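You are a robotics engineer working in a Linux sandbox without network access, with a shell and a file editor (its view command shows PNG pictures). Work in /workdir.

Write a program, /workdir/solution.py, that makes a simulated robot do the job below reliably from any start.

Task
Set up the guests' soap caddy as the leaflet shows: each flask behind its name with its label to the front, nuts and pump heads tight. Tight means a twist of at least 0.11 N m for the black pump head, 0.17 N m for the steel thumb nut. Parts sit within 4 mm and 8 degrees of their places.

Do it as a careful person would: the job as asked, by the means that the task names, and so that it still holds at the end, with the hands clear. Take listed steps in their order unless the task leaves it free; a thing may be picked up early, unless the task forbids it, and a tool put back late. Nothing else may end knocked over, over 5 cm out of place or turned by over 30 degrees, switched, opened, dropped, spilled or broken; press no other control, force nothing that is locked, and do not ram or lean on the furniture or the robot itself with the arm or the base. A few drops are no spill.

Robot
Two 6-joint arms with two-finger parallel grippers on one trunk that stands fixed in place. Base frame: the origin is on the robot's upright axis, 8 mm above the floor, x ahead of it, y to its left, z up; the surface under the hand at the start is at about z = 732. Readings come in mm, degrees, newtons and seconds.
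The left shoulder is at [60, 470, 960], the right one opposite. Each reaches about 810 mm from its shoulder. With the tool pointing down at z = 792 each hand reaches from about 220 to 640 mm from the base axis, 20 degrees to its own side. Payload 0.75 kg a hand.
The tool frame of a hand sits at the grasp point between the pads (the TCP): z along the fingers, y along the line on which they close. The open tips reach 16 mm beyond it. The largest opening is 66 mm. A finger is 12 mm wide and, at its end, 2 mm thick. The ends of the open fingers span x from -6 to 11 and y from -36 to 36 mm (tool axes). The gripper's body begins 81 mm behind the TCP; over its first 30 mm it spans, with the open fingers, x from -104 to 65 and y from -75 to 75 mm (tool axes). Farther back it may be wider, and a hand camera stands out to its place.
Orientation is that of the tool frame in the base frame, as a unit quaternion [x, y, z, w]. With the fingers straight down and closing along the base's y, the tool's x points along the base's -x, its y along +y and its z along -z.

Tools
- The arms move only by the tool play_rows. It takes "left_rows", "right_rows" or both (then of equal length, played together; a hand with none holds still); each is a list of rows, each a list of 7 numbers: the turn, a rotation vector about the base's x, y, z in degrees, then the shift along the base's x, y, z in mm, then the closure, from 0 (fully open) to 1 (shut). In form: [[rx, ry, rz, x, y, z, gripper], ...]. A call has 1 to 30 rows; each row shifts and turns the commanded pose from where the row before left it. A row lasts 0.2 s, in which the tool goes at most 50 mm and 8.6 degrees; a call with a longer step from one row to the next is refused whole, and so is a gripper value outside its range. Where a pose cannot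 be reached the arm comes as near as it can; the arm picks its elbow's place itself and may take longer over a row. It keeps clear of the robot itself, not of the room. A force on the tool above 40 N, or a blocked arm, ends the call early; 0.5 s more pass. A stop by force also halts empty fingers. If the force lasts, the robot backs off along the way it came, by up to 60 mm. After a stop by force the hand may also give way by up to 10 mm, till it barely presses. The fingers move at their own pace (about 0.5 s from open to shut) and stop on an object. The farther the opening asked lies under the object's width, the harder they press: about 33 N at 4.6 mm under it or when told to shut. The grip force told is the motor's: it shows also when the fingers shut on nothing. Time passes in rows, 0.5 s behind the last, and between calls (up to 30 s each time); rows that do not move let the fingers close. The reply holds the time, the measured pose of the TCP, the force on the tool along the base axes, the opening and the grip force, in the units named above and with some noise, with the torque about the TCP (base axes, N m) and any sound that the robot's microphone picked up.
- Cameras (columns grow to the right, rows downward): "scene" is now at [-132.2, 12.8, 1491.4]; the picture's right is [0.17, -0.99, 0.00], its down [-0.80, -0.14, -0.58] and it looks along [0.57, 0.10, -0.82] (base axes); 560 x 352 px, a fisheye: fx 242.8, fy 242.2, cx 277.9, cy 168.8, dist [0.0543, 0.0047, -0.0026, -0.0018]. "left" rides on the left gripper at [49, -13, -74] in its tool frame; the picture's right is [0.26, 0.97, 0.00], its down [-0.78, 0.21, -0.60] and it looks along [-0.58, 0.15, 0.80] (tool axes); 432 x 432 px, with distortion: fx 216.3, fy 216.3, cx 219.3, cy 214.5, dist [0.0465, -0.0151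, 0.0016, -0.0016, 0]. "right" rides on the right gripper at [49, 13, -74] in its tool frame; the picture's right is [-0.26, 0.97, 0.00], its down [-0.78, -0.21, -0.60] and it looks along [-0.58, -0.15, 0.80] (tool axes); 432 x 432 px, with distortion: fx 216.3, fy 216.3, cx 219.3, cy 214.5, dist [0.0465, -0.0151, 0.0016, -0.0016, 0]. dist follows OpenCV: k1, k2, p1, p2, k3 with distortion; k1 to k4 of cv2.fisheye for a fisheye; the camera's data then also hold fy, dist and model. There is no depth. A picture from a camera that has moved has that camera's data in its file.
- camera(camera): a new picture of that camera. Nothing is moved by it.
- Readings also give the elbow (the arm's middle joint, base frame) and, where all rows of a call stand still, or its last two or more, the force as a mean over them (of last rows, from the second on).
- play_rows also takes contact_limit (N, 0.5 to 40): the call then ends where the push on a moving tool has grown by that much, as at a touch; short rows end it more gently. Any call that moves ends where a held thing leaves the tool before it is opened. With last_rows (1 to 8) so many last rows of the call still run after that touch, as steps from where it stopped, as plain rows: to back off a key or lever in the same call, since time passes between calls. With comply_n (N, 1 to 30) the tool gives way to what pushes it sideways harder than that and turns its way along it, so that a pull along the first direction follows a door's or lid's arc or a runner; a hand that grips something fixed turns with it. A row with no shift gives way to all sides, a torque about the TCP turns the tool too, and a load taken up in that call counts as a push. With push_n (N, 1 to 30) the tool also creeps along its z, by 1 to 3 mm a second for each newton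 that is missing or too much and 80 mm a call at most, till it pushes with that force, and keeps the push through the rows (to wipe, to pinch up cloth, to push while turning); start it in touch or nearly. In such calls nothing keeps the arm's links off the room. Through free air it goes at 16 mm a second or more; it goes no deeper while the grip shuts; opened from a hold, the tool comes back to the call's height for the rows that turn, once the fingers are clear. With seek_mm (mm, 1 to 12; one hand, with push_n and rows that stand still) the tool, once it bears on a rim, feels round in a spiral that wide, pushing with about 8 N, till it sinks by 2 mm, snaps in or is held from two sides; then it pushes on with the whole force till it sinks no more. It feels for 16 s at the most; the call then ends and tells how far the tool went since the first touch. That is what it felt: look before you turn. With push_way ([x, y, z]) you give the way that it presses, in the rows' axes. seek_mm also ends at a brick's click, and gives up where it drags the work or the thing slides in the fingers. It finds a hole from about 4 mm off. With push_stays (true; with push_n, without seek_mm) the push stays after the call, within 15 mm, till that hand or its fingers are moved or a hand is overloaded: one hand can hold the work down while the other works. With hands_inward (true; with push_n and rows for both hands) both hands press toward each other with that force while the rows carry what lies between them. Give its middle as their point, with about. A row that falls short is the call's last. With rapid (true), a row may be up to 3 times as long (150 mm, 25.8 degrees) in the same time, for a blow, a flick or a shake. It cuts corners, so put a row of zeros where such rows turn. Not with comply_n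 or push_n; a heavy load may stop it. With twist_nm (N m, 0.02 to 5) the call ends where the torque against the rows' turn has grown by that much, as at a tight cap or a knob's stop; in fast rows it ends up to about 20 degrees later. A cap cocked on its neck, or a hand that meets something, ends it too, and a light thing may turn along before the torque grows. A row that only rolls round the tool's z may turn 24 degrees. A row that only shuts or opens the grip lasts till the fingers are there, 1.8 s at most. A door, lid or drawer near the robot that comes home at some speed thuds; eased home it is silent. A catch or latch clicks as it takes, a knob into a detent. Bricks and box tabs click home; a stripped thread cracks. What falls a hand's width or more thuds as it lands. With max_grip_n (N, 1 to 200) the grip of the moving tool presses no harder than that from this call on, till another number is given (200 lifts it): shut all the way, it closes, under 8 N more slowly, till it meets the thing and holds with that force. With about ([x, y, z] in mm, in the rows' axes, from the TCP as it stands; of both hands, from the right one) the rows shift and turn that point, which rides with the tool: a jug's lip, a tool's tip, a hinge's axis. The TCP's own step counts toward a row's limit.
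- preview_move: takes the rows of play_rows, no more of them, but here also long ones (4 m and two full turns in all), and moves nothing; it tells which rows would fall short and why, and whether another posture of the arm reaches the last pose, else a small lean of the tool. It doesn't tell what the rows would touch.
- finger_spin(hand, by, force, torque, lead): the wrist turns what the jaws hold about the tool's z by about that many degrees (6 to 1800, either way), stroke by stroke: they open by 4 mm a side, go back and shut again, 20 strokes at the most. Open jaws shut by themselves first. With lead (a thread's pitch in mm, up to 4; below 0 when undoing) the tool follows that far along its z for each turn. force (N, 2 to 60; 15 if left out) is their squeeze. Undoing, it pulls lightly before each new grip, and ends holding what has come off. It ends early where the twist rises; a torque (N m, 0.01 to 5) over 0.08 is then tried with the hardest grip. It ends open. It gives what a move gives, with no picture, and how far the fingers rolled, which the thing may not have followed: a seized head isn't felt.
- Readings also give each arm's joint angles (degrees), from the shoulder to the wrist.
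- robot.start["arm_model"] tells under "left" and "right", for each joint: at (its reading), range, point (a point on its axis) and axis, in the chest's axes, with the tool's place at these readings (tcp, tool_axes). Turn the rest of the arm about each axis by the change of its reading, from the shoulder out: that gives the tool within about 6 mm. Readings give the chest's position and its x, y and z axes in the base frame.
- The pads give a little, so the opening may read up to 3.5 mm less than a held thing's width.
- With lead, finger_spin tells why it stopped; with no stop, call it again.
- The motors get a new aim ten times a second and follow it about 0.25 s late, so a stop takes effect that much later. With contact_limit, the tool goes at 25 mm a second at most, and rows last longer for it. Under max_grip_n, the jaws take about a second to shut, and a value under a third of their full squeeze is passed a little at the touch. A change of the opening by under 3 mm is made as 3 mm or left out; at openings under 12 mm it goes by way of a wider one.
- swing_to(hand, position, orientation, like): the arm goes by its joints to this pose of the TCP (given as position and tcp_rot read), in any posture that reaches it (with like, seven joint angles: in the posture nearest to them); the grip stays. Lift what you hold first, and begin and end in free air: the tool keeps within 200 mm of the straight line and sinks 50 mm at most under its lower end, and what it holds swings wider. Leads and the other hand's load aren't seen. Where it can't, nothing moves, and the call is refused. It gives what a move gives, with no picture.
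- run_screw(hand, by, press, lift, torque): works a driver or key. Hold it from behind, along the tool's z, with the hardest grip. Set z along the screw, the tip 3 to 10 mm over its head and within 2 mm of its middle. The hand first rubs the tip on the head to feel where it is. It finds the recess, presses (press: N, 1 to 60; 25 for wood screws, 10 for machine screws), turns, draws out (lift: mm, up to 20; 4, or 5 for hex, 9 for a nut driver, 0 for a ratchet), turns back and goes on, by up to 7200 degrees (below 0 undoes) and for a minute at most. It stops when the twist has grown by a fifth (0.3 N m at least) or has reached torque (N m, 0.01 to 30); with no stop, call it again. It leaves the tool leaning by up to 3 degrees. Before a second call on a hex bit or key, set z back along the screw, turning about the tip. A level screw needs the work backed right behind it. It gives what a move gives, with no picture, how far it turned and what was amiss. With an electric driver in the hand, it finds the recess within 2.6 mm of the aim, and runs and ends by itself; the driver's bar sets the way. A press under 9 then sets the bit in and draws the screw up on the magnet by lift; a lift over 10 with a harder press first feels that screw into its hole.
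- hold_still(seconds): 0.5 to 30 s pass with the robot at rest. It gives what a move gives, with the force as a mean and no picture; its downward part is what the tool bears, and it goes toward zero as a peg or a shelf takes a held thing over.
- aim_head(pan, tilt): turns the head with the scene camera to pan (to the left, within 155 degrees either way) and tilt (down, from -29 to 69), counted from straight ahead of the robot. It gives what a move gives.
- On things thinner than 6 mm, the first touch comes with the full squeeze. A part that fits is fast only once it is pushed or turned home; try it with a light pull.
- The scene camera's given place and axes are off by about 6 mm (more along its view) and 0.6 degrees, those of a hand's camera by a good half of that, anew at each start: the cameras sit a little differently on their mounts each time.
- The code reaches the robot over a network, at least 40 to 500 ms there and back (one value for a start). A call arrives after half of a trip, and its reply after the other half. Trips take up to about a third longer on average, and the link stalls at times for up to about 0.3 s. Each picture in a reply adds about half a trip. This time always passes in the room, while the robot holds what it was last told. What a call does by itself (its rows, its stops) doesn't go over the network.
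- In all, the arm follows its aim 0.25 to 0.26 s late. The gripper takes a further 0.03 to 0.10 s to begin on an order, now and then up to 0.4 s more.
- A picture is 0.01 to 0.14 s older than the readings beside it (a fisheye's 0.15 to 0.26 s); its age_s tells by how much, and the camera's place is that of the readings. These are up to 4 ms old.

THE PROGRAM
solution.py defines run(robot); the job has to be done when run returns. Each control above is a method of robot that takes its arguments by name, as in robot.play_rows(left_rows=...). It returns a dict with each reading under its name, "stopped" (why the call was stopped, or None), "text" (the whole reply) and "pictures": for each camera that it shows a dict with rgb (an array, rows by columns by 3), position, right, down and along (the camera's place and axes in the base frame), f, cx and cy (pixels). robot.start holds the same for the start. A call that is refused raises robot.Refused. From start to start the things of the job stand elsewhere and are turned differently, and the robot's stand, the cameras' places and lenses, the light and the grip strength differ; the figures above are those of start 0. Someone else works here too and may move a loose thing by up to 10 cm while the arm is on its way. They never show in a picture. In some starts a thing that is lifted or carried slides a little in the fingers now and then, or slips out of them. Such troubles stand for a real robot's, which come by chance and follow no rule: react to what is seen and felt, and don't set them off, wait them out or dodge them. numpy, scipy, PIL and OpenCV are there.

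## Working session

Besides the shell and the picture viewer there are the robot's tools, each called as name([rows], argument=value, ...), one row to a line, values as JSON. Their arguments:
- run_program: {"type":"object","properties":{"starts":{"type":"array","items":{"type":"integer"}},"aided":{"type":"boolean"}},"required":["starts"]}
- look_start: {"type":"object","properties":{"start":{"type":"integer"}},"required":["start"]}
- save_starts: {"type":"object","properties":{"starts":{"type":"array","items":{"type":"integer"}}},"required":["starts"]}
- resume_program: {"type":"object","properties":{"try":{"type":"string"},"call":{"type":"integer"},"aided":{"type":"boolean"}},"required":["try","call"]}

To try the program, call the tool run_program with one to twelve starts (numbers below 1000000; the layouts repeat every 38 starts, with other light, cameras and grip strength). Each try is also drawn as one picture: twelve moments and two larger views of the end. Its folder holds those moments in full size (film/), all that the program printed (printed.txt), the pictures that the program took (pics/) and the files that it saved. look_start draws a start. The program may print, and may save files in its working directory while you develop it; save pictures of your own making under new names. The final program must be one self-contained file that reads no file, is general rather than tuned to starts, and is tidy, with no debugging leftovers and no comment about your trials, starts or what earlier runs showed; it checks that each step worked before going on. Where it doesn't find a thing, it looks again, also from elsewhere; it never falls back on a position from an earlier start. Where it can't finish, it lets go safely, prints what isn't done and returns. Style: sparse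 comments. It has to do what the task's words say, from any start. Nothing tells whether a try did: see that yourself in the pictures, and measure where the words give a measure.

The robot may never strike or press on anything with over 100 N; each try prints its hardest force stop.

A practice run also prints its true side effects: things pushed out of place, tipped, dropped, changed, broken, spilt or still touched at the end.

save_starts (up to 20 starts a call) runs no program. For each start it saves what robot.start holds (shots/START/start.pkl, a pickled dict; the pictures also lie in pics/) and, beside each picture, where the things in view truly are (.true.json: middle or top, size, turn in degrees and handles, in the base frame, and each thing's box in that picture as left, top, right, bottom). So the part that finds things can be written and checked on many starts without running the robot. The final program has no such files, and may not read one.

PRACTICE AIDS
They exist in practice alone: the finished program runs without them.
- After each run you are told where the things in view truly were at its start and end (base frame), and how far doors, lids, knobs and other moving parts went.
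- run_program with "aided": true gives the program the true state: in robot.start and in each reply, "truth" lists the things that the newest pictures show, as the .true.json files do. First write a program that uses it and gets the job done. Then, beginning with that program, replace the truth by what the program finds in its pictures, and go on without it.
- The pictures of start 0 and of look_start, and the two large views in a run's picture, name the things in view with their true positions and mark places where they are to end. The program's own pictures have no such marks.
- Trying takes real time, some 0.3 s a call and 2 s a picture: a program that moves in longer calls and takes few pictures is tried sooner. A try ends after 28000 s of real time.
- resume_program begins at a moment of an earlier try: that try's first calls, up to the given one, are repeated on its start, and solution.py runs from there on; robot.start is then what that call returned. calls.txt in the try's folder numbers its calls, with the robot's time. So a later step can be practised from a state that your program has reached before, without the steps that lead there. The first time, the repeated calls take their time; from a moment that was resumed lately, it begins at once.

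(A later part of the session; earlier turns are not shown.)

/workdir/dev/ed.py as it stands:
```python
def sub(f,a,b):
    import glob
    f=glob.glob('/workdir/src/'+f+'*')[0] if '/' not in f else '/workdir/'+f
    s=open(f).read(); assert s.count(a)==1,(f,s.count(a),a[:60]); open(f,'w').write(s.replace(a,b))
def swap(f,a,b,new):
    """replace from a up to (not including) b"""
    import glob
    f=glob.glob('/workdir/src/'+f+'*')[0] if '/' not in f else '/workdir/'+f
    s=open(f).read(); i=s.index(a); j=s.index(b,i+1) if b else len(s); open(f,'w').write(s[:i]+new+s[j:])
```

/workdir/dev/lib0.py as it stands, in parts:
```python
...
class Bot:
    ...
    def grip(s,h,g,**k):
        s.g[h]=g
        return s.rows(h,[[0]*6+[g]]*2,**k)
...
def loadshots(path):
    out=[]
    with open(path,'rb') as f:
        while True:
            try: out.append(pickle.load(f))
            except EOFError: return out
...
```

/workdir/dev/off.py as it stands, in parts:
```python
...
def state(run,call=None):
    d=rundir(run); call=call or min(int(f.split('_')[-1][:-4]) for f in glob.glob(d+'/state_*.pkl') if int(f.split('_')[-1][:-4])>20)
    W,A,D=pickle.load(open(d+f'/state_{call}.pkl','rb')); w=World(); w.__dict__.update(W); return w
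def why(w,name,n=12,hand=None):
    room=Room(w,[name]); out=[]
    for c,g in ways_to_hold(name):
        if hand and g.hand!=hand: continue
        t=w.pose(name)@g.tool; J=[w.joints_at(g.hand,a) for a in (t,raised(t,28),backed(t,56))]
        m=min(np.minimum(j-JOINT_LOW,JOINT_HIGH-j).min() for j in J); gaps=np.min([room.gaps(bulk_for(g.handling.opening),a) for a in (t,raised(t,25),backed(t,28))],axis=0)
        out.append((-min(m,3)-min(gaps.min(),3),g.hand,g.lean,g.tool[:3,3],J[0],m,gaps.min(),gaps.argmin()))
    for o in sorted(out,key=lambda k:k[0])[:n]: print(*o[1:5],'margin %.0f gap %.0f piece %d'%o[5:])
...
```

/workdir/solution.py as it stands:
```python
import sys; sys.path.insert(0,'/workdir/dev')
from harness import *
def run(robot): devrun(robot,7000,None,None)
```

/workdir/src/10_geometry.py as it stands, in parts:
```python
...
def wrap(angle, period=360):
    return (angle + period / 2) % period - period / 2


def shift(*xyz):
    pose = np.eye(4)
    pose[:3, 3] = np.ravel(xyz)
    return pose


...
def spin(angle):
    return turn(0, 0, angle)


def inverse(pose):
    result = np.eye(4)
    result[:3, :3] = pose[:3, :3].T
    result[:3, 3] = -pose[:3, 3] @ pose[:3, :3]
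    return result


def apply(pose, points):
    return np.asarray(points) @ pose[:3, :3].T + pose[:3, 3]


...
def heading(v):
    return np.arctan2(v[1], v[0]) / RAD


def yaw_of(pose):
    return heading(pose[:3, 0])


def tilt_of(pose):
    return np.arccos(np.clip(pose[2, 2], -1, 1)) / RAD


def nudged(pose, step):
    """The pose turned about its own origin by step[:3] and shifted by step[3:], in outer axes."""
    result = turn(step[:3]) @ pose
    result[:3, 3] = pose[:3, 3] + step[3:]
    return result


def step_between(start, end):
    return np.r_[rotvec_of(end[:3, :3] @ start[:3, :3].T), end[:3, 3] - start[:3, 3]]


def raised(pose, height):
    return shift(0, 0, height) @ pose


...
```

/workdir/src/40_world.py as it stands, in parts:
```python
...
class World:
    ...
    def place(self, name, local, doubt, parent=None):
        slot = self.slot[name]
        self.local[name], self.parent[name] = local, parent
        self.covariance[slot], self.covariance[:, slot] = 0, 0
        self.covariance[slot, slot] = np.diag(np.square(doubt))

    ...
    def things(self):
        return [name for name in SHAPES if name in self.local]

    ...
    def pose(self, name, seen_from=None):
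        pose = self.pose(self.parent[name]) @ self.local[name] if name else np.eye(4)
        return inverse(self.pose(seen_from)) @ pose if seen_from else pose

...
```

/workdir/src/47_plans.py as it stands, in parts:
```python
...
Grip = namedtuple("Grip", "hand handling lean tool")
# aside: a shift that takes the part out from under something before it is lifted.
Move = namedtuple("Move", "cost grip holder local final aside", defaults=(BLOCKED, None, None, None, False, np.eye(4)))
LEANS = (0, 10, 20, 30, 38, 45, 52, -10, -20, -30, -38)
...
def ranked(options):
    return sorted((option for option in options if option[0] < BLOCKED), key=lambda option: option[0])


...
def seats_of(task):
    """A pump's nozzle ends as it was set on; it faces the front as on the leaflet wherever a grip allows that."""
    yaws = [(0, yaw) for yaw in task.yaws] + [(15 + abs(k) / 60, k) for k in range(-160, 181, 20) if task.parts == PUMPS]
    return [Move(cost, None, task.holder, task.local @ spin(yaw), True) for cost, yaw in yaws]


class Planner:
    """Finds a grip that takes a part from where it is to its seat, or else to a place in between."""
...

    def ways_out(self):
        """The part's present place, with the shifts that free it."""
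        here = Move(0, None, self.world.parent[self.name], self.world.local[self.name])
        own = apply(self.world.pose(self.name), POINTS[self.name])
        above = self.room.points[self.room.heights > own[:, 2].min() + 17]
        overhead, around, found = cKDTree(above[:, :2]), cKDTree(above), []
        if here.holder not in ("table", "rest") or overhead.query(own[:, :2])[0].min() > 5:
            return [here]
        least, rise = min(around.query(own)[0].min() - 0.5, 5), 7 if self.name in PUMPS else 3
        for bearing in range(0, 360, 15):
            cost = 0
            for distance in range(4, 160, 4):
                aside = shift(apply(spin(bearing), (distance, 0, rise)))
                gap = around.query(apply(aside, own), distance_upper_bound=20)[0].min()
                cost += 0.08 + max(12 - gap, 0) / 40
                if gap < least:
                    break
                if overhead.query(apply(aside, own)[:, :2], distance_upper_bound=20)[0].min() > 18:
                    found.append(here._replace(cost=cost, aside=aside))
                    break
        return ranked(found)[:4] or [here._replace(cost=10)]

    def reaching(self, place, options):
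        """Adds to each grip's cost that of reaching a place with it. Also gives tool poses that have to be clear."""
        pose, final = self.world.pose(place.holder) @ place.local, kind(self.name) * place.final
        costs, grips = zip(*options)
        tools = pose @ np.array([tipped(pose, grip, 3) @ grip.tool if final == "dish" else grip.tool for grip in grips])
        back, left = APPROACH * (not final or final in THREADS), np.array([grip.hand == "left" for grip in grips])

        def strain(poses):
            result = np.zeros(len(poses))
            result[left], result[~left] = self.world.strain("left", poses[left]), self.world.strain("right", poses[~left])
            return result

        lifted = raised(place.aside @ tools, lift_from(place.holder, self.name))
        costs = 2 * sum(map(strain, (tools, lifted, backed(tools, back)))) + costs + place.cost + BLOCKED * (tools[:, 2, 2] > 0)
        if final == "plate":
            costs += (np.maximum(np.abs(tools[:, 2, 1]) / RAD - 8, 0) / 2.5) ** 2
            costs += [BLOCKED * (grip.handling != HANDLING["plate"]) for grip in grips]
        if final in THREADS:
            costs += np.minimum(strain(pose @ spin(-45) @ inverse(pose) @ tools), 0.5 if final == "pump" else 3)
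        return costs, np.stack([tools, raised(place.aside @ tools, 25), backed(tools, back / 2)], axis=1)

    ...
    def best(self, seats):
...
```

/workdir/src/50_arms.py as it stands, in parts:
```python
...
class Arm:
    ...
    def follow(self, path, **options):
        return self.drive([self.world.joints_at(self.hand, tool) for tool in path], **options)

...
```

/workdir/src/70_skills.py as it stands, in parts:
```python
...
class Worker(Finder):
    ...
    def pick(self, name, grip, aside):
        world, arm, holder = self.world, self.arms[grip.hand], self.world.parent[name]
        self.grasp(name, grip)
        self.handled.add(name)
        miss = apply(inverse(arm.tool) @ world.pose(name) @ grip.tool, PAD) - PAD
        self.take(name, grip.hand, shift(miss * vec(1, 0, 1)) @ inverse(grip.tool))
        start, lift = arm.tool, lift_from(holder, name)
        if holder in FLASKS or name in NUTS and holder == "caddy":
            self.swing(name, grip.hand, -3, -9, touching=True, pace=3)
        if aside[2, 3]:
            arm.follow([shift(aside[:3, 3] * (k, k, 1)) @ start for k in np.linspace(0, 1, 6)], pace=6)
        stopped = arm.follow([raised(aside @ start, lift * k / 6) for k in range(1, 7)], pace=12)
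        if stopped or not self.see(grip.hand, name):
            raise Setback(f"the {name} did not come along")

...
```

```bash
cd /workdir/dev; cat harness.py; echo ------; cat build.py; echo -----; cat mkdev.sh; echo -----; cat off.py; echo -----; cat ed.py; echo ----; cat p.sh; echo ----; cat par.sh; echo ----; cat t_plan2.py
```

```text
from core import *
import core, traceback, re
class DevJob(Job):
    n=0; calls=0; truth=None
    def call(self,control,**k):
        self.calls+=1
        super().call(control,**k); r=self.readings
        if r.get('truth'): self.truth=r['truth']
        pickle.dump((self.calls,control,k,{a:b for a,b in r.items() if a not in('pictures','text')},{h:self.world.pose(h) for h in HANDS}),open('calls.pkl','ab'))
        if r['stopped'] and 'torque grew' not in r['stopped'] or extra(r): print('!! [%d]'%self.calls,control,r['stopped'],extra(r))
        return r['stopped']
    def snap(self,camera):
        self.calls+=1; r=self.robot.camera(camera=camera); self.last=r['pictures'][camera]
        if r.get('truth'): self.truth=r['truth']
        return Picture(camera,self.last,self.readings)
    def save(self,pic,marks=(),tag=''):
        w=self.world; d=dict(self.last)
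        pickle.dump(dict(n=self.n,tag=f'[{self.calls}] {pic.camera} {tag}',hand=pic.camera,pic=d,pose=pic.pose,free=np.packbits(pic.free>.5),truth=self.truth,poses={k:w.pose(k) for k in w.local},
            reply={k:v for k,v in pic.readings.items() if k not in('pictures','truth','text')},marks=list(marks)),open('shots.pkl','ab'))
        self.n+=1
    looking=False
    def picture(self,camera):
        p=super().picture(camera)
        if not self.looking: print(f'#{self.n} [{self.calls}] {camera} plain'); self.save(p)
        return p
    def err(self,k):
        c=[tpose(t) for t in self.truth or [] if KIND.get(t['name'],'?') in k]
        return f' e{min((step_between(p,self.world.pose(k)) for p in c),key=lambda e:norm(e[3:]))[2:]}' if c else ''
    def look(self,camera,names):
        self.looking=True
        try: pic,M=super().look(camera,names)
        finally: self.looking=False
        out=[f'{k[:6]} {m.score:.2f}/{m.length:.0f}/{m.surprise:.1f}'+(self.err(k) if k in('caddy',names[-1]) else '') for k,m in M.items() if m.length or k==names[-1]]
        print(f'#{self.n} [{self.calls}] {camera}',' | '.join(out))
        self.save(pic,[(m.outline.pixels,m.agreement) for m in M.values() if m.length],names[-1] if names else '')
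        return pic,M
    def trace(self,tag,name,holder,local):
        w=self.world; h=w.parent[name]; r=self.readings
        print(f'  [{self.calls}] {tag} {name}',step_between(local,w.pose(name,holder)),*([r[h+'_wrist_force'],r[h+'_grip_width']] if h in HANDS else []))
    def checkpoint(self,tag=''):
        pickle.dump((self.world.__dict__,{h:(a.lead,a.closure) for h,a in self.arms.items()},{k:v for k,v in self.__dict__.items() if k not in('robot','world','arms','readings','last')}),open(f'state_{self.calls}.pkl','wb'))
        print('** CHECKPOINT',self.calls,'t',self.readings['time'],'cpu',round(time.process_time()),tag,flush=True)
    def restore(self,run,call):
        W,A,D=pickle.load(open(rundir(run)+f'/state_{call}.pkl','rb')); self.world.__dict__.update(W); self.__dict__.update(D); self.n=0
        for h,(l,c) in A.items(): self.arms[h].lead,self.arms[h].closure=l,c
    def planned(self,name,m):
        g=m.grip; print(f'== [{self.calls}] {name} {g.hand} lean {g.lean} w{g.handling.width} to {m.holder} cost {m.cost:.1f}',m.local[:3,3],round(yaw_of(m.local)),m.final,flush=True)
    def stroked(self,name,task,h,angle,firmly,turned,stopped,twist):
        r=self.readings; w=self.world; T=self.truth or []; C=[t['yaw'] for t in T if ('bottle caddy' if name in NUTS else task.holder.split()[0]) in t['name']]
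        y=[int(wrap(c-t["yaw"])) for t in T for c in C if kind(name) in t["name"] and norm(t["centre"]-w.pose(name)[:3,3])<35]
        print(f'  [{self.calls}] stroke {name} {h[0]}{self.grips[h].lean} w{r[h+"_grip_width"]} {"FIRM"*bool(firmly)} {turned:.0f}/{angle:.0f} sum {self.turned[task.title]:.0f} {"STOP"*bool(stopped)} Tz {twist:.2f} g{r[h+"_grip_force"]:.0f} y{y} F',np.round(r[h+'_wrist_force']),'pad',apply(inverse(w.pose(name))@w.pose(h),PAD))
    def tried(self,name,score):
        if name=='step': return print('   step',score[2:])
        self.scores=getattr(self,'scores',[])+[round(float(score),2)]
    def choose(self,pictures,name,holder,*a):
        self.scores=[]; r=super().choose(pictures,name,holder,*a)
        print('   choose',name,holder,self.scores,r,*([self.world.pose(name)[:3,3],self.err(name)] if r else [])); return r
    stop=None
    def finished(self,task):
        self.checkpoint('done '+task.title)
        if DevJob.stop and len(self.done)>=DevJob.stop: raise StopIteration
    def recover(self):
        self.checkpoint('recover'); super().recover(); self.unsure=False; self.checkpoint('recovered')
def verdict(T):
    C=[tpose(t) for t in T if 'bottle caddy' in t['name']]; out=[]
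    want={'dish':[(0,-31.1,17)],'teal':[(-62,ROW,81)],'pink':[(0,ROW,81)],'orange':[(62,ROW,81)],'lock':[(0,ROW,134)],'nut':[(x,ROW,145) for x in POSTS],'pump':[(x,ROW-7,113) for x in SLOTS]}
    for t in T if C else []:
        for k,W in want.items():
            if k in t['name']:
                e=min((apply(inverse(C[0]),t['centre'])-w for w in W),key=norm); y=wrap(t['yaw']-yaw_of(C[0]),180 if k in('dish','lock') else 1 if k=='nut' else 360)
                out.append(k[:2]+('' if norm(e)<3 and abs(e[2])<1.6 and abs(y)<5 else f'{e}/{y:.0f}'))
    return ' '.join(out)
def devrun(robot,sec=7000,resume=None,stop=None):
    out=sys.stdout; sys.stdout=open('log.txt','w',buffering=1)
    watchdog(sec); job=DevJob(robot)
    if resume: job.restore(*resume)
    else: job.begin()
    DevJob.stop=stop
    try: job.work()
    except StopIteration: pass
    except BaseException as e: print('!! CRASH',traceback.format_exc()); job.checkpoint('crash')
    job.finish(); job.checkpoint('end'); job.snap('scene'); sys.stdout=out
    L=open('log.txt').read().split('\n'); n=0
    O=[]
    for l in L:
        if l.startswith('** '): n=l.split()[2]
        if l.startswith(('Setback','!!')+(() if stop else ('Not done','The caddy'))):
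            t=f'{n} '+l.replace('Setback at the ','').replace('play_rows ','').replace('pump head on the ','P ')[:90]
            if not O or re.sub(r'\d','',t)[:50]!=re.sub(r'\d','',O[-1])[:50]: O.append(t)
    print(*O[:7],*O[7:][-1:],sep='\n')
    print('pecks',sum('lowered' in l for l in L),'moves',sum(l.startswith('==') for l in L),'cpu',round(time.process_time()),verdict([t for t in job.truth or [] if not stop or 'bottle caddy' in t['name'] or any(KIND.get(t['name'],'?') in k for k in job.done.values())]))
------
import glob,re,sys
parts=[open(f).read().strip('\n') for f in sorted(glob.glob('/workdir/src/*.py'))]
text='\n\n\n'.join(parts)+'\n'
text=re.sub(r'(?m)^ *self\.(rig\.)?(trace|planned|stroked|tried|finished)\(.*\n','',text)
out=sys.argv[1] if len(sys.argv)>1 else '/workdir/solution.py'
compile(text,out,'exec'); open(out,'w').write(text); print(out,len(text.splitlines()),'lines; longest',max(map(len,text.splitlines())))
-----
#!/bin/bash
# mkdev.sh [resume-tuple]
cat > /workdir/solution.py <<EOT
import sys; sys.path.insert(0,'/workdir/dev')
from harness import *
def run(robot): devrun(robot,${2:-7000},${1:-None},${3:-None})
EOT
-----
from core import *
def state(run,call=None):
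    d=rundir(run); call=call or min(int(f.split('_')[-1][:-4]) for f in glob.glob(d+'/state_*.pkl') if int(f.split('_')[-1][:-4])>20)
    W,A,D=pickle.load(open(d+f'/state_{call}.pkl','rb')); w=World(); w.__dict__.update(W); return w
def why(w,name,n=12,hand=None):
    room=Room(w,[name]); out=[]
    for c,g in ways_to_hold(name):
        if hand and g.hand!=hand: continue
        t=w.pose(name)@g.tool; J=[w.joints_at(g.hand,a) for a in (t,raised(t,28),backed(t,56))]
        m=min(np.minimum(j-JOINT_LOW,JOINT_HIGH-j).min() for j in J); gaps=np.min([room.gaps(bulk_for(g.handling.opening),a) for a in (t,raised(t,25),backed(t,28))],axis=0)
        out.append((-min(m,3)-min(gaps.min(),3),g.hand,g.lean,g.tool[:3,3],J[0],m,gaps.min(),gaps.argmin()))
    for o in sorted(out,key=lambda k:k[0])[:n]: print(*o[1:5],'margin %.0f gap %.0f piece %d'%o[5:])
class Off(Job):
    def __init__(self,run,call=None):
        d=rundir(run); self.dir=d; cs=sorted(int(f.split('_')[-1][:-4]) for f in glob.glob(d+'/state_*.pkl')); call=call or cs[0]
        self.S=[s for s in loadshots(d+'/shots.pkl') if int(s['tag'][1:].split(']')[0])>call]
        class R: start=self.S[0]['reply']
        super().__init__(R); W,A,D=pickle.load(open(d+f'/state_{call}.pkl','rb')); self.world.__dict__.update(W); self.__dict__.update(D); self.scores=[]; self.txt=[]
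    def snap(self,camera): return Picture(camera,self.cur['pic'],self.readings)
    def pics(self,S):
        out=[]
        for s in S: self.cur=s; self.note(s['reply']); out.append(self.picture(s['hand']))
        self.T={t['name']+str(np.round(np.array(t['centre'])/20)):t for s in S for t in s['truth'] or []}.values()
        return out
    def tour_pics(self):
        i=next(k for k,s in enumerate(self.S) if s['hand']=='scene'); j=next((k for k,s in enumerate(self.S) if k>i and (s['tag'].split()[2:] or s['hand']=='scene')),None)
        return self.pics(self.S[i:j])
    def tried(self,name,v): self.scores.append((v,self.world.pose(name)[:3,3]))
    def search(self,pics,name):
        self.scores=[]; ok=super().search(pics,name); w=self.world
        if not self.scores: return ok
        v,p=max(self.scores,key=lambda k:k[0]); o=[k for k,q in self.scores if norm(p-q)>25]
        c=[tpose(t) for t in self.T if KIND.get(t['name'],'?') in name]; e=min([norm(k[:3,3]-p) for k in c],default=0)
        self.txt.append(f'{name[:2] if name in FLASKS else kind(name)[:2]} {v*100:.0f}'+(f'/{max(o)*100:.0f}' if o else '')+('' if ok else ' NO')+(f' e{e:.0f}' if e>14 else '')); return ok
-----
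def sub(f,a,b):
    import glob
    f=glob.glob('/workdir/src/'+f+'*')[0] if '/' not in f else '/workdir/'+f
    s=open(f).read(); assert s.count(a)==1,(f,s.count(a),a[:60]); open(f,'w').write(s.replace(a,b))
def swap(f,a,b,new):
    """replace from a up to (not including) b"""
    import glob
    f=glob.glob('/workdir/src/'+f+'*')[0] if '/' not in f else '/workdir/'+f
    s=open(f).read(); i=s.index(a); j=s.index(b,i+1) if b else len(s); open(f,'w').write(s[:i]+new+s[j:])
----
#!/bin/bash
# p.sh RUN [grep-pattern] [width] [keep errors]
f=$(ls -d /workdir/runs/$1* | tail -1)/log.txt
if [ -n "$4" ]; then cat $f; else sed -E 's/ e\[[^]]*\]//g' $f; fi | sed -E 's/\| stand [^|]*//; s/\.0([],])/\1/g; s/  +/ /g; s/\[ /[/g' | grep -v ' plain$' | grep -E "${2:-.}" | cut -c1-${3:-170}
----
#!/bin/bash
# par.sh script "expr-of-starts" args
s=$1; L=$2; shift; shift
timeout 560 python3 /workdir/dev/$s "($L)[0::2]" "$@" > /workdir/dev/o1.txt 2>&1 &
timeout 560 python3 /workdir/dev/$s "($L)[1::2]" "$@" > /workdir/dev/o2.txt 2>&1
wait; cat /workdir/dev/o1.txt /workdir/dev/o2.txt
----
from core import *
from lay import layout
def mkworld(s,seed=0):
    w=World(); L=layout(s); P=true_poses([t for t in L if not t['tilt']]); z=P['caddy'][2,3]; w.local['table']=shift(0,0,z); rng=np.random.default_rng(s+seed)
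    for h in HANDS: w.offsets[h]=rng.normal(size=6)*ARM_DOUBT[:6]; w.read(h,park_pose(h))
    if 'stand' in P: P['stand']=P['stand']
    for k,p in P.items(): w.place(k,shift(0,0,-z)@p,(.05,.05,2,4,4,.1),'table')
    for k in PUMPS:
        if k in P and 'stand' in P: w.attach(k,'stand')
    w.table_edge=np.float32([[130,-700],[130,700],[900,700],[900,-700]]).reshape(-1,1,2)
    return w
class J(Job):
    def __init__(self,w): self.world=w; self.done={}; self.setbacks=Counter(); self.turned={}; self.grips={}
def simulate(w,only=None,verbose=False):
    j=J(w); out=[]
    for step in STEPS:
        while waiting:=[t for t in step if t.title not in j.done]:
            task=min(waiting,key=j.precedence); names=[k for k in task.parts if k not in j.done.values()]; known=[k for k in names if k in w.local]
            name=min(known,key=lambda k:j.miss(k,task)[2]) if known else names[0]; txt=[]; worst=0
            if known and (not only or kind(name) in only):
                for _ in range(4):
                    pl=Planner(w,name); m=pl.best(seats_of(task))
                    if not m.grip: txt.append(f'NONE{len(pl.first)}'); worst=99; break
                    txt.append(f'{m.grip.hand[0]}{m.grip.lean}w{m.grip.handling.width:.0f}{m.holder[0]}/{m.cost:.0f}'); w.place(name,m.local,np.ones(6),m.holder); worst=max(worst,m.cost)
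                    if m.final: break
                else: txt.append('LOOP'); worst=99
            w.place(name,task.local,np.ones(6),task.holder)
            if kind(name) in THREADS and (not only or kind(name) in only):
                options=[(c,g._replace(tool=raised(g.tool,1.5))) for c,g in ways_to_hold(name) if 0<=g.lean<55]; A=[]
                for yaw in (0,100,220) if name in PUMPS else (0,):
                    w.place(name,task.local@shift(0,0,-6)@spin(yaw),np.ones(6),task.holder); g,a=best_stroke(w,name,options,700); A.append(a)
                txt.append(f'S{g.hand[0]}{g.lean}:{min(A):.0f}'); worst=max(worst,99*(min(A)<40))
                w.place(name,task.local@shift(0,0,-6),np.ones(6),task.holder)
            if worst>7 or verbose: out.append(task.title.replace('pump head on the ','P')[:5]+' '+','.join(txt))
            j.done[task.title]=name
    return out
if __name__=='__main__':
    for s in eval(sys.argv[1]):
        t0=time.time(); w=mkworld(s); p=w.pose('plate')[:2,3]; out=simulate(w,sys.argv[2:])
        if out: print(s,s%38,p.round(),' | '.join(out),f'{time.time()-t0:.0f}s',flush=True)
```

```bash
cd /workdir; cp -r src src_057; python3 dev/build.py; head -c 600 solution.py
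```

```text
/workdir/solution.py 2117 lines; longest 137
"""Sets up the soap caddy: drip dish, flasks, lock plate, thumb nuts, pump heads.

Solid models of the parts are fitted to the edges in the pictures. One Kalman filter holds the
places of the parts and the errors of arms and cameras, and the hands are steered by it.
Lengths are in mm, angles in degrees, poses are 4 x 4 matrices.
"""
import copy
import functools
import itertools
from collections import Counter, namedtuple

import cv2
import numpy as np
from scipy.sparse.csgraph import dijkstra
from scipy.spatial import ConvexHull, cKDTree
from scipy.spatial.transform import Rotation

HANDS = ("
```

run_program(starts=[400,401])

```text
start 400: the program ran to its end; ended at 2474 s after 1133 calls; force stops 0; side effects: none; picture: runs/058_start400/film.png
truly, at the start (base frame, mm): black bottle caddy middle [481.0, 134.0, 807.0], turned -93.0 degrees; steel drip dish middle [592.0, 396.0, 741.0], turned -56.0 degrees; teal shampoo flask middle [358.0, 304.0, 805.0], turned -54.0 degrees; pink conditioner flask middle [480.0, 461.0, 805.0], turned -8.0 degrees; orange shower gel flask middle [458.0, 323.0, 805.0], turned 115.0 degrees; silver lock plate middle [312.0, 97.0, 751.0], turned -76.0 degrees; steel thumb nut middle [402.0, -111.0, 742.0], turned -134.0 degrees; steel thumb nut middle [405.0, -196.0, 742.0], turned -116.0 degrees; black pump head middle [553.0, -62.0, 823.0], turned -93.0 degrees; black pump head middle [551.0, -124.0, 823.0], turned -93.0 degrees; black pump head middle [548.0, -186.0, 823.0], turned -93.0 degrees; grey plate rest middle [312.0, 97.0, 741.0], turned -76.0 degrees; grey drying stand middle [558.0, -124.0, 791.0], turned -93.0 degrees
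truly, at the end (base frame, mm): black bottle caddy middle [477.0, 131.0, 807.0], turned -94.0 degrees; steel drip dish middle [448.0, 132.0, 751.0], turned 86.0 degrees; teal shampoo flask middle [507.0, 191.0, 815.0], turned -95.0 degrees; pink conditioner flask middle [502.0, 129.0, 815.0], turned -95.0 degrees; orange shower gel flask middle [497.0, 67.0, 815.0], turned -95.0 degrees; silver lock plate middle [502.0, 129.0, 868.0], turned 85.0 degrees; steel thumb nut middle [494.0, 17.0, 879.0], turned 27.0 degrees; black pump head middle [500.0, 191.0, 847.0], turned -94.0 degrees; black pump head middle [495.0, 130.0, 847.0], turned -101.0 degrees; black pump head middle [490.0, 68.0, 847.0], turned -95.0 degrees
The caddy is set up.

start 401: the program ran to its end; ended at 2089 s after 1049 calls; force stops 0; side effects: none; picture: runs/058_start401/film.png
truly, at the start (base frame, mm): black bottle caddy middle [448.0, 51.0, 821.0], turned -113.0 degrees; steel drip dish middle [299.0, 474.0, 755.0], turned -55.0 degrees; teal shampoo flask middle [310.0, 327.0, 819.0], turned -98.0 degrees; pink conditioner flask middle [405.0, 403.0, 819.0], turned -89.0 degrees; orange shower gel flask middle [402.0, 230.0, 819.0], turned -40.0 degrees; silver lock plate middle [281.0, 33.0, 765.0], turned -79.0 degrees; steel thumb nut middle [403.0, -177.0, 755.0], turned -36.0 degrees; steel thumb nut middle [353.0, -279.0, 755.0], turned 97.0 degrees; black pump head middle [577.0, -164.0, 837.0], turned -108.0 degrees; black pump head middle [558.0, -223.0, 837.0], turned -108.0 degrees; black pump head middle [538.0, -281.0, 837.0], turned -108.0 degrees; grey plate rest middle [281.0, 33.0, 755.0], turned -79.0 degrees; grey drying stand middle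 [564.0, -225.0, 805.0], turned -108.0 degrees; soap caddy leaflet middle [574.0, 453.0, 880.0], turned -75.0 degrees
truly, at the end (base frame, mm): black bottle caddy middle [451.0, 49.0, 821.0], turned -115.0 degrees; steel drip dish middle [423.0, 60.0, 765.0], turned 65.0 degrees; teal shampoo flask middle [499.0, 95.0, 829.0], turned -115.0 degrees; pink conditioner flask middle [474.0, 39.0, 829.0], turned -117.0 degrees; orange shower gel flask middle [448.0, -18.0, 829.0], turned -117.0 degrees; silver lock plate middle [473.0, 39.0, 882.0], turned -115.0 degrees; black pump head middle [493.0, 98.0, 861.0], turned -116.0 degrees; black pump head middle [467.0, 42.0, 861.0], turned -120.0 degrees; black pump head middle [442.0, -15.0, 861.0], turned -117.0 degrees; soap caddy leaflet middle [574.0, 453.0, 880.0], turned -75.0 degrees
The caddy is set up.
```

View /workdir/runs/058_start400/film.png

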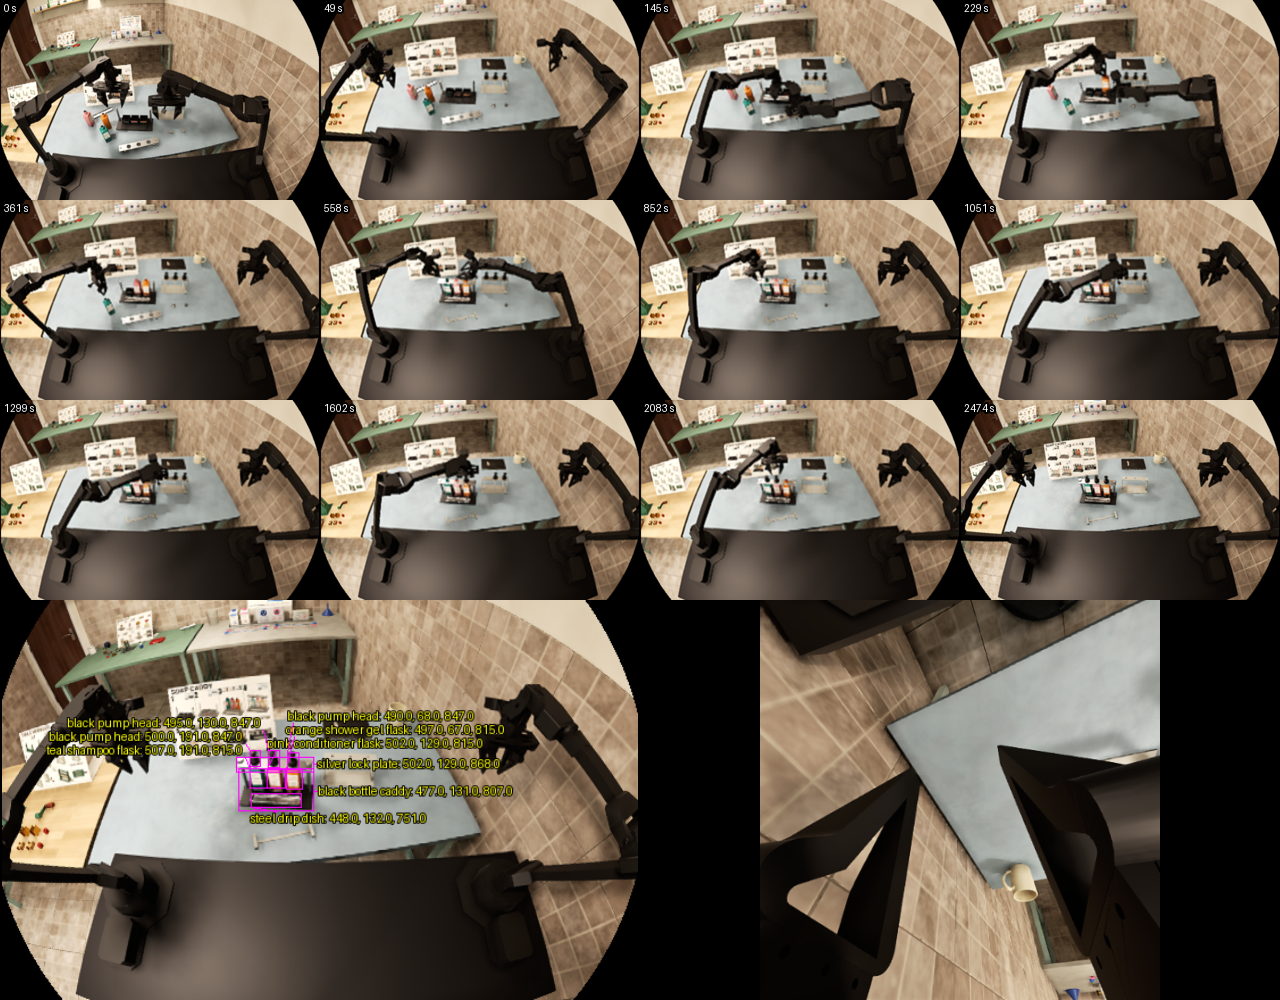

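```bash
cd /workdir; ls runs/058_start400 runs/058_start400/film; ls runs/058_start400/pics | wc -l; du -sh runs; df -h /workdir | tail -1; tail -5 runs/058_start400/calls.txt | cut -c1-200
```

```text
runs/058_start400:
calls.txt
film
film.png
pics
printed.txt
solution.py

runs/058_start400/film:
00_0s.png
01_49s.png
02_145s.png
03_229s.png
04_361s.png
05_558s.png
06_852s.png
07_1051s.png
08_1299s.png
09_1602s.png
10_2083s.png
11_2474s.png
434
8.4G	runs
/dev/vda        252G   11G   71G  13% /
1129 2464.3 s play_rows
1130 2469.6 s play_rows
1131 2471.1 s play_rows
1132 2472.7 s play_rows
1133 2474.2 s play_rows
```

```bash
cd /workdir/dev; cat core.py | head -60; cat > t_wo.py <<'E'
from off import *
for run,call in (('057_start386',929),):
    w=state(run,call)
    for k in PUMPS:
        if k in w.local: print(k,w.parent[k],w.pose(k,'stand')[:3,3],w.pose(k,'stand')[:3,2])
E
timeout 100 python3 t_wo.py; ls ../runs/057_start386/*.pkl; ./p.sh 057_start386 'CHECK|==|Setb' 140 | tail -20
```

```text
import glob,sys,os
os.environ.setdefault('OPENBLAS_NUM_THREADS','1')
sys.path.insert(0,'/workdir/dev')
import pickle,time,json
from lib0 import loadshots,scatter,watchdog,extra
for _f in sorted(glob.glob('/workdir/src/*.py')):
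    exec(compile(open(_f).read(),_f,'exec'))
np.set_printoptions(suppress=True,linewidth=200,precision=1)
cv2.setNumThreads(1)
def rundir(k): return sorted(glob.glob(f'/workdir/runs/{k}*'))[-1]
def draw(pic,marks=(),size=(432,432),roi=None,gam=0.6,text=''):
    im=(255*(pic.rgb[...,::-1]/255.)**gam).astype(np.uint8).copy()
    m=(pic.free<.5); im[m,0]=np.minimum(im[m,0].astype(int)+25,255)
    H,W=im.shape[:2]; x0,y0,x1,y1=0,0,W,H
    if roi is not None:
        lo,hi=roi.min(0),roi.max(0); c=(lo+hi)/2; asp=size[0]/size[1]; w=min(max(hi[0]-lo[0]+16,(hi[1]-lo[1]+16)*asp),W,H*asp); h=w/asp
        x0=int(np.clip(c[0]-w/2,0,W-w)); y0=int(np.clip(c[1]-h/2,0,H-h)); x1=x0+int(w); y1=y0+int(h)
    sc=np.array(size)/[x1-x0,y1-y0]
    im=cv2.resize(im[y0:y1,x0:x1],size,interpolation=cv2.INTER_CUBIC)
    for px,good in marks:
        for p,g in zip(px,good):
            q=((p-[x0,y0]+.5)*sc-.5)
            cv2.circle(im,(int(q[0]*8),int(q[1]*8)),8 if sc[0]>2.2 else 3,(0,255,0) if g>.3 else (0,0,255),-1,cv2.LINE_AA,3)
    if not pic.fisheye: im=im[::-1,::-1].copy()
    for i,t in enumerate(text.split('\n')):
        cv2.putText(im,t,(3,14+15*i),0,.45,(0,0,0),3); cv2.putText(im,t,(3,14+15*i),0,.45,(0,255,255),1)
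    return im
def montage(ims,nc,fn='/workdir/pics/m.png'):
    ims=list(ims)
    while len(ims)%nc: ims.append(ims[0]*0)
    cv2.imwrite(fn,np.vstack([np.hstack(ims[i:i+nc]) for i in range(0,len(ims),nc)]))
KIND={'black bottle caddy':'caddy','steel drip dish':'dish','silver lock plate':'plate','grey plate rest':'rest','grey drying stand':'stand','teal shampoo flask':'teal flask','pink conditioner flask':'pink flask','orange shower gel flask':'orange flask','steel thumb nut':'nut','black pump head':'pump'}
def tpose(t):
    p=shift(*t['centre'])@spin(t['yaw'])
    return p@shift(0,7,25) if 'pump' in t['name'] else p@shift(0,0,-t['size'][2]/2)
def true_poses(T):
    out={}; n={'nut':list(NUTS),'pump':list(PUMPS)}
    for t in T:
        k=KIND.get(t['name'])
        if k: out[n[k].pop(0) if k in n else k]=tpose(t)
    return out
first pump pink flask [ 283.1 -113.9  137.7] [ 0. -0.  1.]
second pump teal flask [ 342.8 -131.8  136.7] [-0. -0.  1.]
third pump table [-79.2  44.4  18. ] [ 0.   1.  -0.2]
../runs/057_start386/calls.pkl
../runs/057_start386/shots.pkl
../runs/057_start386/state_1171.pkl
../runs/057_start386/state_1177.pkl
../runs/057_start386/state_125.pkl
../runs/057_start386/state_282.pkl
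../runs/057_start386/state_32.pkl
../runs/057_start386/state_325.pkl
../runs/057_start386/state_366.pkl
../runs/057_start386/state_539.pkl
../runs/057_start386/state_682.pkl
../runs/057_start386/state_7.pkl
../runs/057_start386/state_76.pkl
../runs/057_start386/state_812.pkl
../runs/057_start386/state_929.pkl
** CHECKPOINT 76 t 156.6 cpu 73 done drip dish
== [76] orange flask left lean 52 w23 to caddy cost 1.7 [62. 25.2 10. ] 0 True
** CHECKPOINT 125 t 233.2 cpu 75 done orange flask
== [125] pink flask left lean 38 w23 to caddy cost 0.9 [0. 25.2 10. ] 0 True
** CHECKPOINT 282 t 459.9 cpu 81 done pink flask
== [282] teal flask left lean 20 w23 to caddy cost 0.3 [-62. 25.2 10. ] 0 True
** CHECKPOINT 325 t 531.7 cpu 84 done teal flask
== [325] plate right lean -20 w42 to caddy cost 0.4 [0. 25.2 131. ] 0 True
** CHECKPOINT 366 t 599.6 cpu 88 done lock plate
== [366] second nut left lean 38 w23 to caddy cost 0.9 [-112. 25.2 143. ] 120 True
** CHECKPOINT 539 t 1017.0 cpu 95 done left thumb nut
== [539] first nut right lean 0 w23 to caddy cost 0.0 [112. 25.2 143. ] 0 True
** CHECKPOINT 682 t 1369.8 cpu 103 done right thumb nut
== [682] second pump right lean 38 w21 to teal flask cost 3.1 [0. 0. 134.] 3 True
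** CHECKPOINT 812 t 1641.4 cpu 109 done pump head on the teal flask
== [812] first pump right lean 30 w31.5 to pink flask cost 0.7 [0. 0. 134.] 3 True
** CHECKPOINT 929 t 1877.9 cpu 115 done pump head on the pink flask
== [943] third pump right lean 52 w31.5 to orange flask cost 3.8 [0. 0. 134.] 3 True
** CHECKPOINT 1171 t 2376.2 cpu 139 done pump head on the orange flask
** CHECKPOINT 1177 t 2392.6 cpu 139 end
```

```bash
cd /workdir/dev; cat > t_wo.py <<'E'
from off import *
for d in sorted(glob.glob('/workdir/runs/057_*')):
    run=d.split('/')[-1]; cs=sorted(int(f.split('_')[-1][:-4]) for f in glob.glob(d+'/state_*.pkl'))
    w=state(run,cs[1])
    for k in PUMPS:
        if k in w.local and tilt_of(w.pose(k))>45:
            p=w.pose(k,'stand'); pl=Planner(w,k)
            print(run,k,p[:3,3],round(heading(p[:3,2])),[(round(wrap(heading(e.aside[:3,3])-heading(w.pose(k)[:3,2]))),round(norm(e.aside[:2,3])),round(e.cost,1)) for e in pl.exits],len(pl.first))
E
timeout 200 python3 t_wo.py
```

```text
057_start386 third pump [-78.5  44.1  18.4] 88 [(-32, 104, np.float64(2.5)), (-17, 92, np.float64(2.8)), (-47, 136, np.float64(3.0)), (-152, 144, np.float64(4.3))] 8
057_start412 third pump [-78.   49.7  15.3] 88 [(-32, 100, np.float64(2.5)), (-47, 132, np.float64(3.0)), (-152, 148, np.float64(3.9))] 11
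057_start415 third pump [ 9.7 10.6 24.5] -47 [(-25, 120, 2.4), (-40, 116, np.float64(2.6)), (-10, 136, 2.7)] 1
057_start417 third pump [ 9.3 46.4 17.7] 37 [(-1, 76, np.float64(2.1)), (-136, 128, np.float64(2.6)), (-151, 140, np.float64(3.0))] 7
```

```bash
cd /workdir/dev; ./p.sh 057_start413 'CHECK|==|Setb' 140 | head -14; cat > t_413.py <<'E'
from off import *
w=state('057_start413',218)
for k in w.things(): print(k,w.pose(k)[:3,3],round(yaw_of(w.pose(k))))
print(apply(w.pose('plate'),CORNERS['plate'])[::2])
pl=Planner(w,'plate'); print([(e.aside[:3,3],round(e.cost,1)) for e in pl.exits],len(pl.first))
why(w,'plate',10)
E
timeout 200 python3 t_413.py
```

```text
** CHECKPOINT 7 t 12.6 cpu 1 recover
** CHECKPOINT 32 t 53.3 cpu 57 recovered
== [32] dish left lean -10 w1.5 to caddy cost 0.1 [0. -31.1 10. ] 180 True
** CHECKPOINT 75 t 142.3 cpu 60 done drip dish
== [75] orange flask left lean 20 w23 to caddy cost 0.4 [62. 25.2 10. ] 0 True
** CHECKPOINT 127 t 215.3 cpu 63 done orange flask
== [127] pink flask left lean 10 w23 to caddy cost 0.1 [0. 25.2 10. ] 0 True
** CHECKPOINT 171 t 280.2 cpu 66 done pink flask
== [171] teal flask left lean 0 w23 to caddy cost 0.0 [-62. 25.2 10. ] 0 True
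** CHECKPOINT 218 t 347.5 cpu 69 done teal flask
Setback at the lock plate: no grip takes the plate to its place
** CHECKPOINT 218 t 347.5 cpu 70 recover
** CHECKPOINT 245 t 396.9 cpu 73 recovered
Setback at the lock plate: no grip takes the plate to its place
caddy [345.9  -3.5 736.4] -91
dish [315.4  -4.1 744.6] 89
plate [199.3 -10.7 750.1] 106
rest [199.3 -10.7 736.1] 106
stand [ 394.5 -329.9  736.2] 99
leaflet [583.1 370.1 736.1] -96
teal flask [372.3  59.1 745.2] -91
pink flask [370.3  -1.6 746. ] -90
orange flask [370.4 -66.  745.6] -90
first nut [ 388.6 -180.3  736.1] 0
second nut [ 309.3 -295.1  736.1] 2
first pump [ 403.6 -390.8  850.2] -81
second pump [ 394.3 -329.4  850.3] -81
third pump [ 384.9 -267.9  850.1] -82
[[ 253.1 -124.3  750.1]
 [ 212.5 -135.8  750.1]
 [ 186.   114.4  750.1]
 [ 145.4  103.   750.1]]
[(array([60.,  0.,  3.]), 1.2), (array([58. , 15.5,  3. ]), 1.2), (array([ 58. , -15.5,   3. ]), 1.2), (array([58.9, 34. ,  3. ]), 1.4)] 0
left 30 [-31.   -1.   17.4] [-64.9  55.   62.7 -29.5  69.8 116.5] margin 12 gap 7 piece 5
right 30 [-31.   -1.   17.4] [  63.6   50.3   72.6   15.6   80.9 -141.1] margin 17 gap 7 piece 5
left 30 [-31.   -1.   21.2] [-64.9  54.5  62.7 -29.5  70.1 116.3] margin 12 gap 7 piece 6
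right 30 [-31.   -1.   21.2] [  63.6   49.9   72.7   15.6   81.3 -141. ] margin 17 gap 7 piece 6
left 20 [-31.    0.6  17.1] [-68.4  52.3  64.9 -19.9  65.4 109.7] margin 15 gap 1 piece 7
right 20 [-31.    0.6  17.1] [  66.4   44.8   80.6   10.2   70.2 -137.8] margin 22 gap 1 piece 7
left 20 [-31.    0.6  20.9] [-68.4  51.9  65.  -19.8  65.7 109.5] margin 15 gap 0 piece 7
right 20 [-31.    0.6  20.9] [  66.4   44.4   80.6   10.1   70.6 -137.7] margin 23 gap 0 piece 7
left -10 [-31.   -4.8  18.9] [-71.3  50.7  65.8  -9.7  63.2 -77.6] margin 16 gap -1 piece 10
right -10 [-31.   -4.8  18.9] [68.7 40.6 86.6  3.8 60.8 46.8] margin 26 gap -1 piece 10
```

```bash
cd /workdir/dev; cat > e1.py <<'E'
from ed import *
sub('47','''# aside: a shift that takes the part out from under something before it is lifted.
Move = namedtuple("Move", "cost grip holder local final aside", defaults=(BLOCKED, None, None, None, False, np.eye(4)))''',
'''# aside: the displacements that take the part out from under something before it is lifted.
Move = namedtuple("Move", "cost grip holder local final aside", defaults=(BLOCKED, None, None, None, False, [np.eye(4)]))''')
swap('47','    def ways_out(self):','    def reaching(','''    def ways_out(self):
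        """The part's present place, with the ways that free it."""
        pose, is_pump = self.world.pose(self.name), self.name in PUMPS
        here = Move(0, None, self.world.parent[self.name], self.world.local[self.name])
        own = apply(pose, POINTS[self.name])
        above = self.room.points[self.room.heights > own[:, 2].min() + 17]
        overhead, around, found = cKDTree(above[:, :2]), cKDTree(above), []
        if here.holder not in ("table", "rest") or overhead.query(own[:, :2])[0].min() > 5:
            return [here]
        first_gap, (rise, margin) = around.query(own)[0].min(), (7, 18) if is_pump else (3, 8)
        for bearing, veer in itertools.product(range(0, 360, 15), (0,) if is_pump else (0, -0.5, 0.5, -1, 1)):
            way = apply(spin(bearing + heading(pose[:3, 2]) * is_pump), (1, 0, 0))
            # It is not sure on which side of a near thing a pump's tube lies, so that is drawn out lengthwise.
            cost, aside = abs(veer) / 2 + 4 * abs(np.sin(bearing * RAD)) * (is_pump and first_gap < 8), []
            for distance in range(0, 160, 4):
                aside.append(nudged(pose, np.r_[veer * distance * UP, distance * way + rise * UP]) @ inverse(pose))
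                moved = apply(aside[-1], own)
                gap = around.query(moved, distance_upper_bound=20)[0].min()
                cost += 0.08 + max(12 - gap, 0) / 40
                if distance and gap < min(first_gap - 1.5, 5) or abs(veer) * distance > 30:
                    break
                if overhead.query(moved[:, :2], distance_upper_bound=20)[0].min() > margin:
                    found.append(here._replace(cost=cost, aside=aside))
                    break
        return ranked(found)[:6] or [here._replace(cost=10)]

''')
sub('47','lifted = raised(place.aside @ tools, lift_from','lifted = raised(place.aside[-1] @ tools, lift_from')
sub('47','np.stack([tools, raised(place.aside @ tools, 25)','np.stack([tools, raised(place.aside[-1] @ tools, 25)')
sub('70','''        if aside[2, 3]:
            arm.follow([shift(aside[:3, 3] * (k, k, 1)) @ start for k in np.linspace(0, 1, 6)], pace=6)
        stopped = arm.follow([raised(aside @ start, lift * k / 6) for k in range(1, 7)], pace=12)
''','''        stopped = len(aside) > 1 and arm.follow([step @ start for step in aside], pace=6)
        stopped = stopped or arm.follow([raised(aside[-1] @ start, lift * k / 6) for k in range(1, 7)], pace=12)
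''')
E
python3 e1.py; cat > t_wo.py <<'E'
from off import *
for d in sorted(glob.glob('/workdir/runs/057_*')):
    run=d.split('/')[-1]; cs=sorted(int(f.split('_')[-1][:-4]) for f in glob.glob(d+'/state_*.pkl'))
    S=loadshots(d+'/shots.pkl'); w=state(run,cs[1]); done=False
    L=[l for l in open(d+'/log.txt') if l.startswith('==') and 'third pump' in l]
    if not L: continue
    call=int(L[0].split('[')[1].split(']')[0]); s=[s for s in S if int(s['tag'][1:].split(']')[0])<=call][-1]
    w=state(run,max(c for c in cs if c<=call))
    for k in ('stand','third pump'): w.place(k,inverse(w.pose('table'))@s['poses'][k],np.ones(6),'table')
    k='third pump'
    if tilt_of(w.pose(k))>45:
        t0=time.time(); p=w.pose(k,'stand'); pl=Planner(w,k)
        print(run,call,p[:3,3],round(heading(p[:3,2])),[(round(wrap(heading(e.aside[-1][:3,3])-heading(w.pose(k)[:3,2]))),round(norm(e.aside[-1][:2,3])),round(float(e.cost),1)) for e in pl.exits],len(pl.first),f'{time.time()-t0:.0f}s')
E
timeout 300 python3 t_wo.py; cat > t_413.py <<'E'
from off import *
w=state('057_start413',218); t0=time.time()
pl=Planner(w,'plate'); print([(step_between(w.pose('plate'),e.aside[-1]@w.pose('plate'))[2:5],round(e.cost,1)) for e in pl.exits],len(pl.first),time.time()-t0)
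m=pl.best(seats_of(STEPS[2][0])); print(m.cost,m.grip and m.grip[:3],m.holder,m.local,time.time()-t0)
E
timeout 200 python3 t_413.py
```

```text
057_start386 943 [-79.1  44.5  18. ] 88 [(-15, 92, 4.5), (30, 52, 5.0), (45, 36, 5.0), (-30, 104, 5.0), (60, 32, 5.3), (75, 28, 5.5)] 11 1s
057_start395 1195 [-67.9  47.2  17.4] 111 [(-30, 80, 1.7), (-15, 80, 1.7), (0, 84, 1.8), (-45, 84, 1.8), (-60, 100, 2.1), (-75, 132, 2.7)] 9 0s
057_start397 864 [-52.1  17.1  25.1] -33 [(120, 52, 1.1), (135, 52, 1.1), (105, 56, 1.2), (150, 56, 1.2), (90, 60, 1.3), (165, 68, 1.6)] 51 0s
057_start412 946 [-78.   49.3  14.9] 88 [(-15, 88, 4.1), (-30, 100, 4.8), (-45, 120, 5.9), (-150, 152, 6.1)] 11 0s
057_start415 989 [10.5 10.7 24.4] -47 [(135, 64, 1.4), (120, 68, 1.4), (150, 68, 1.4), (105, 76, 1.6), (-45, 116, 2.4), (-30, 116, 2.4)] 20 1s
057_start417 1121 [ 8.6 46.2 18. ] 36 [(45, 44, 1.0), (60, 44, 1.0), (30, 48, 1.0), (15, 56, 1.2), (0, 76, 1.6), (-135, 128, 2.6)] 14 0s
[(array([-12.,  24.,  -0.]), np.float64(0.8)), (array([-12. ,  23.2,   6.2]), np.float64(0.8)), (array([-12. ,  23.2,  -6.2]), np.float64(0.8)), (array([-14. ,  24.2,  14. ]), np.float64(0.9)), (array([-14. ,  19.8,  19.8]), np.float64(0.9)), (array([-14. ,  19.8, -19.8]), np.float64(0.9))] 8 1.615469217300415
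14.311945910004868 ('right', Handling(width=37, opening=56, tips=0, lift=0, entry=0, inside=0), 30) table [[  -0.    1.    0.  530.]
 [  -1.   -0.    0. -200.]
 [   0.    0.    1.    0.]
 [   0.    0.    0.    1.]] 3.4489498138427734
```

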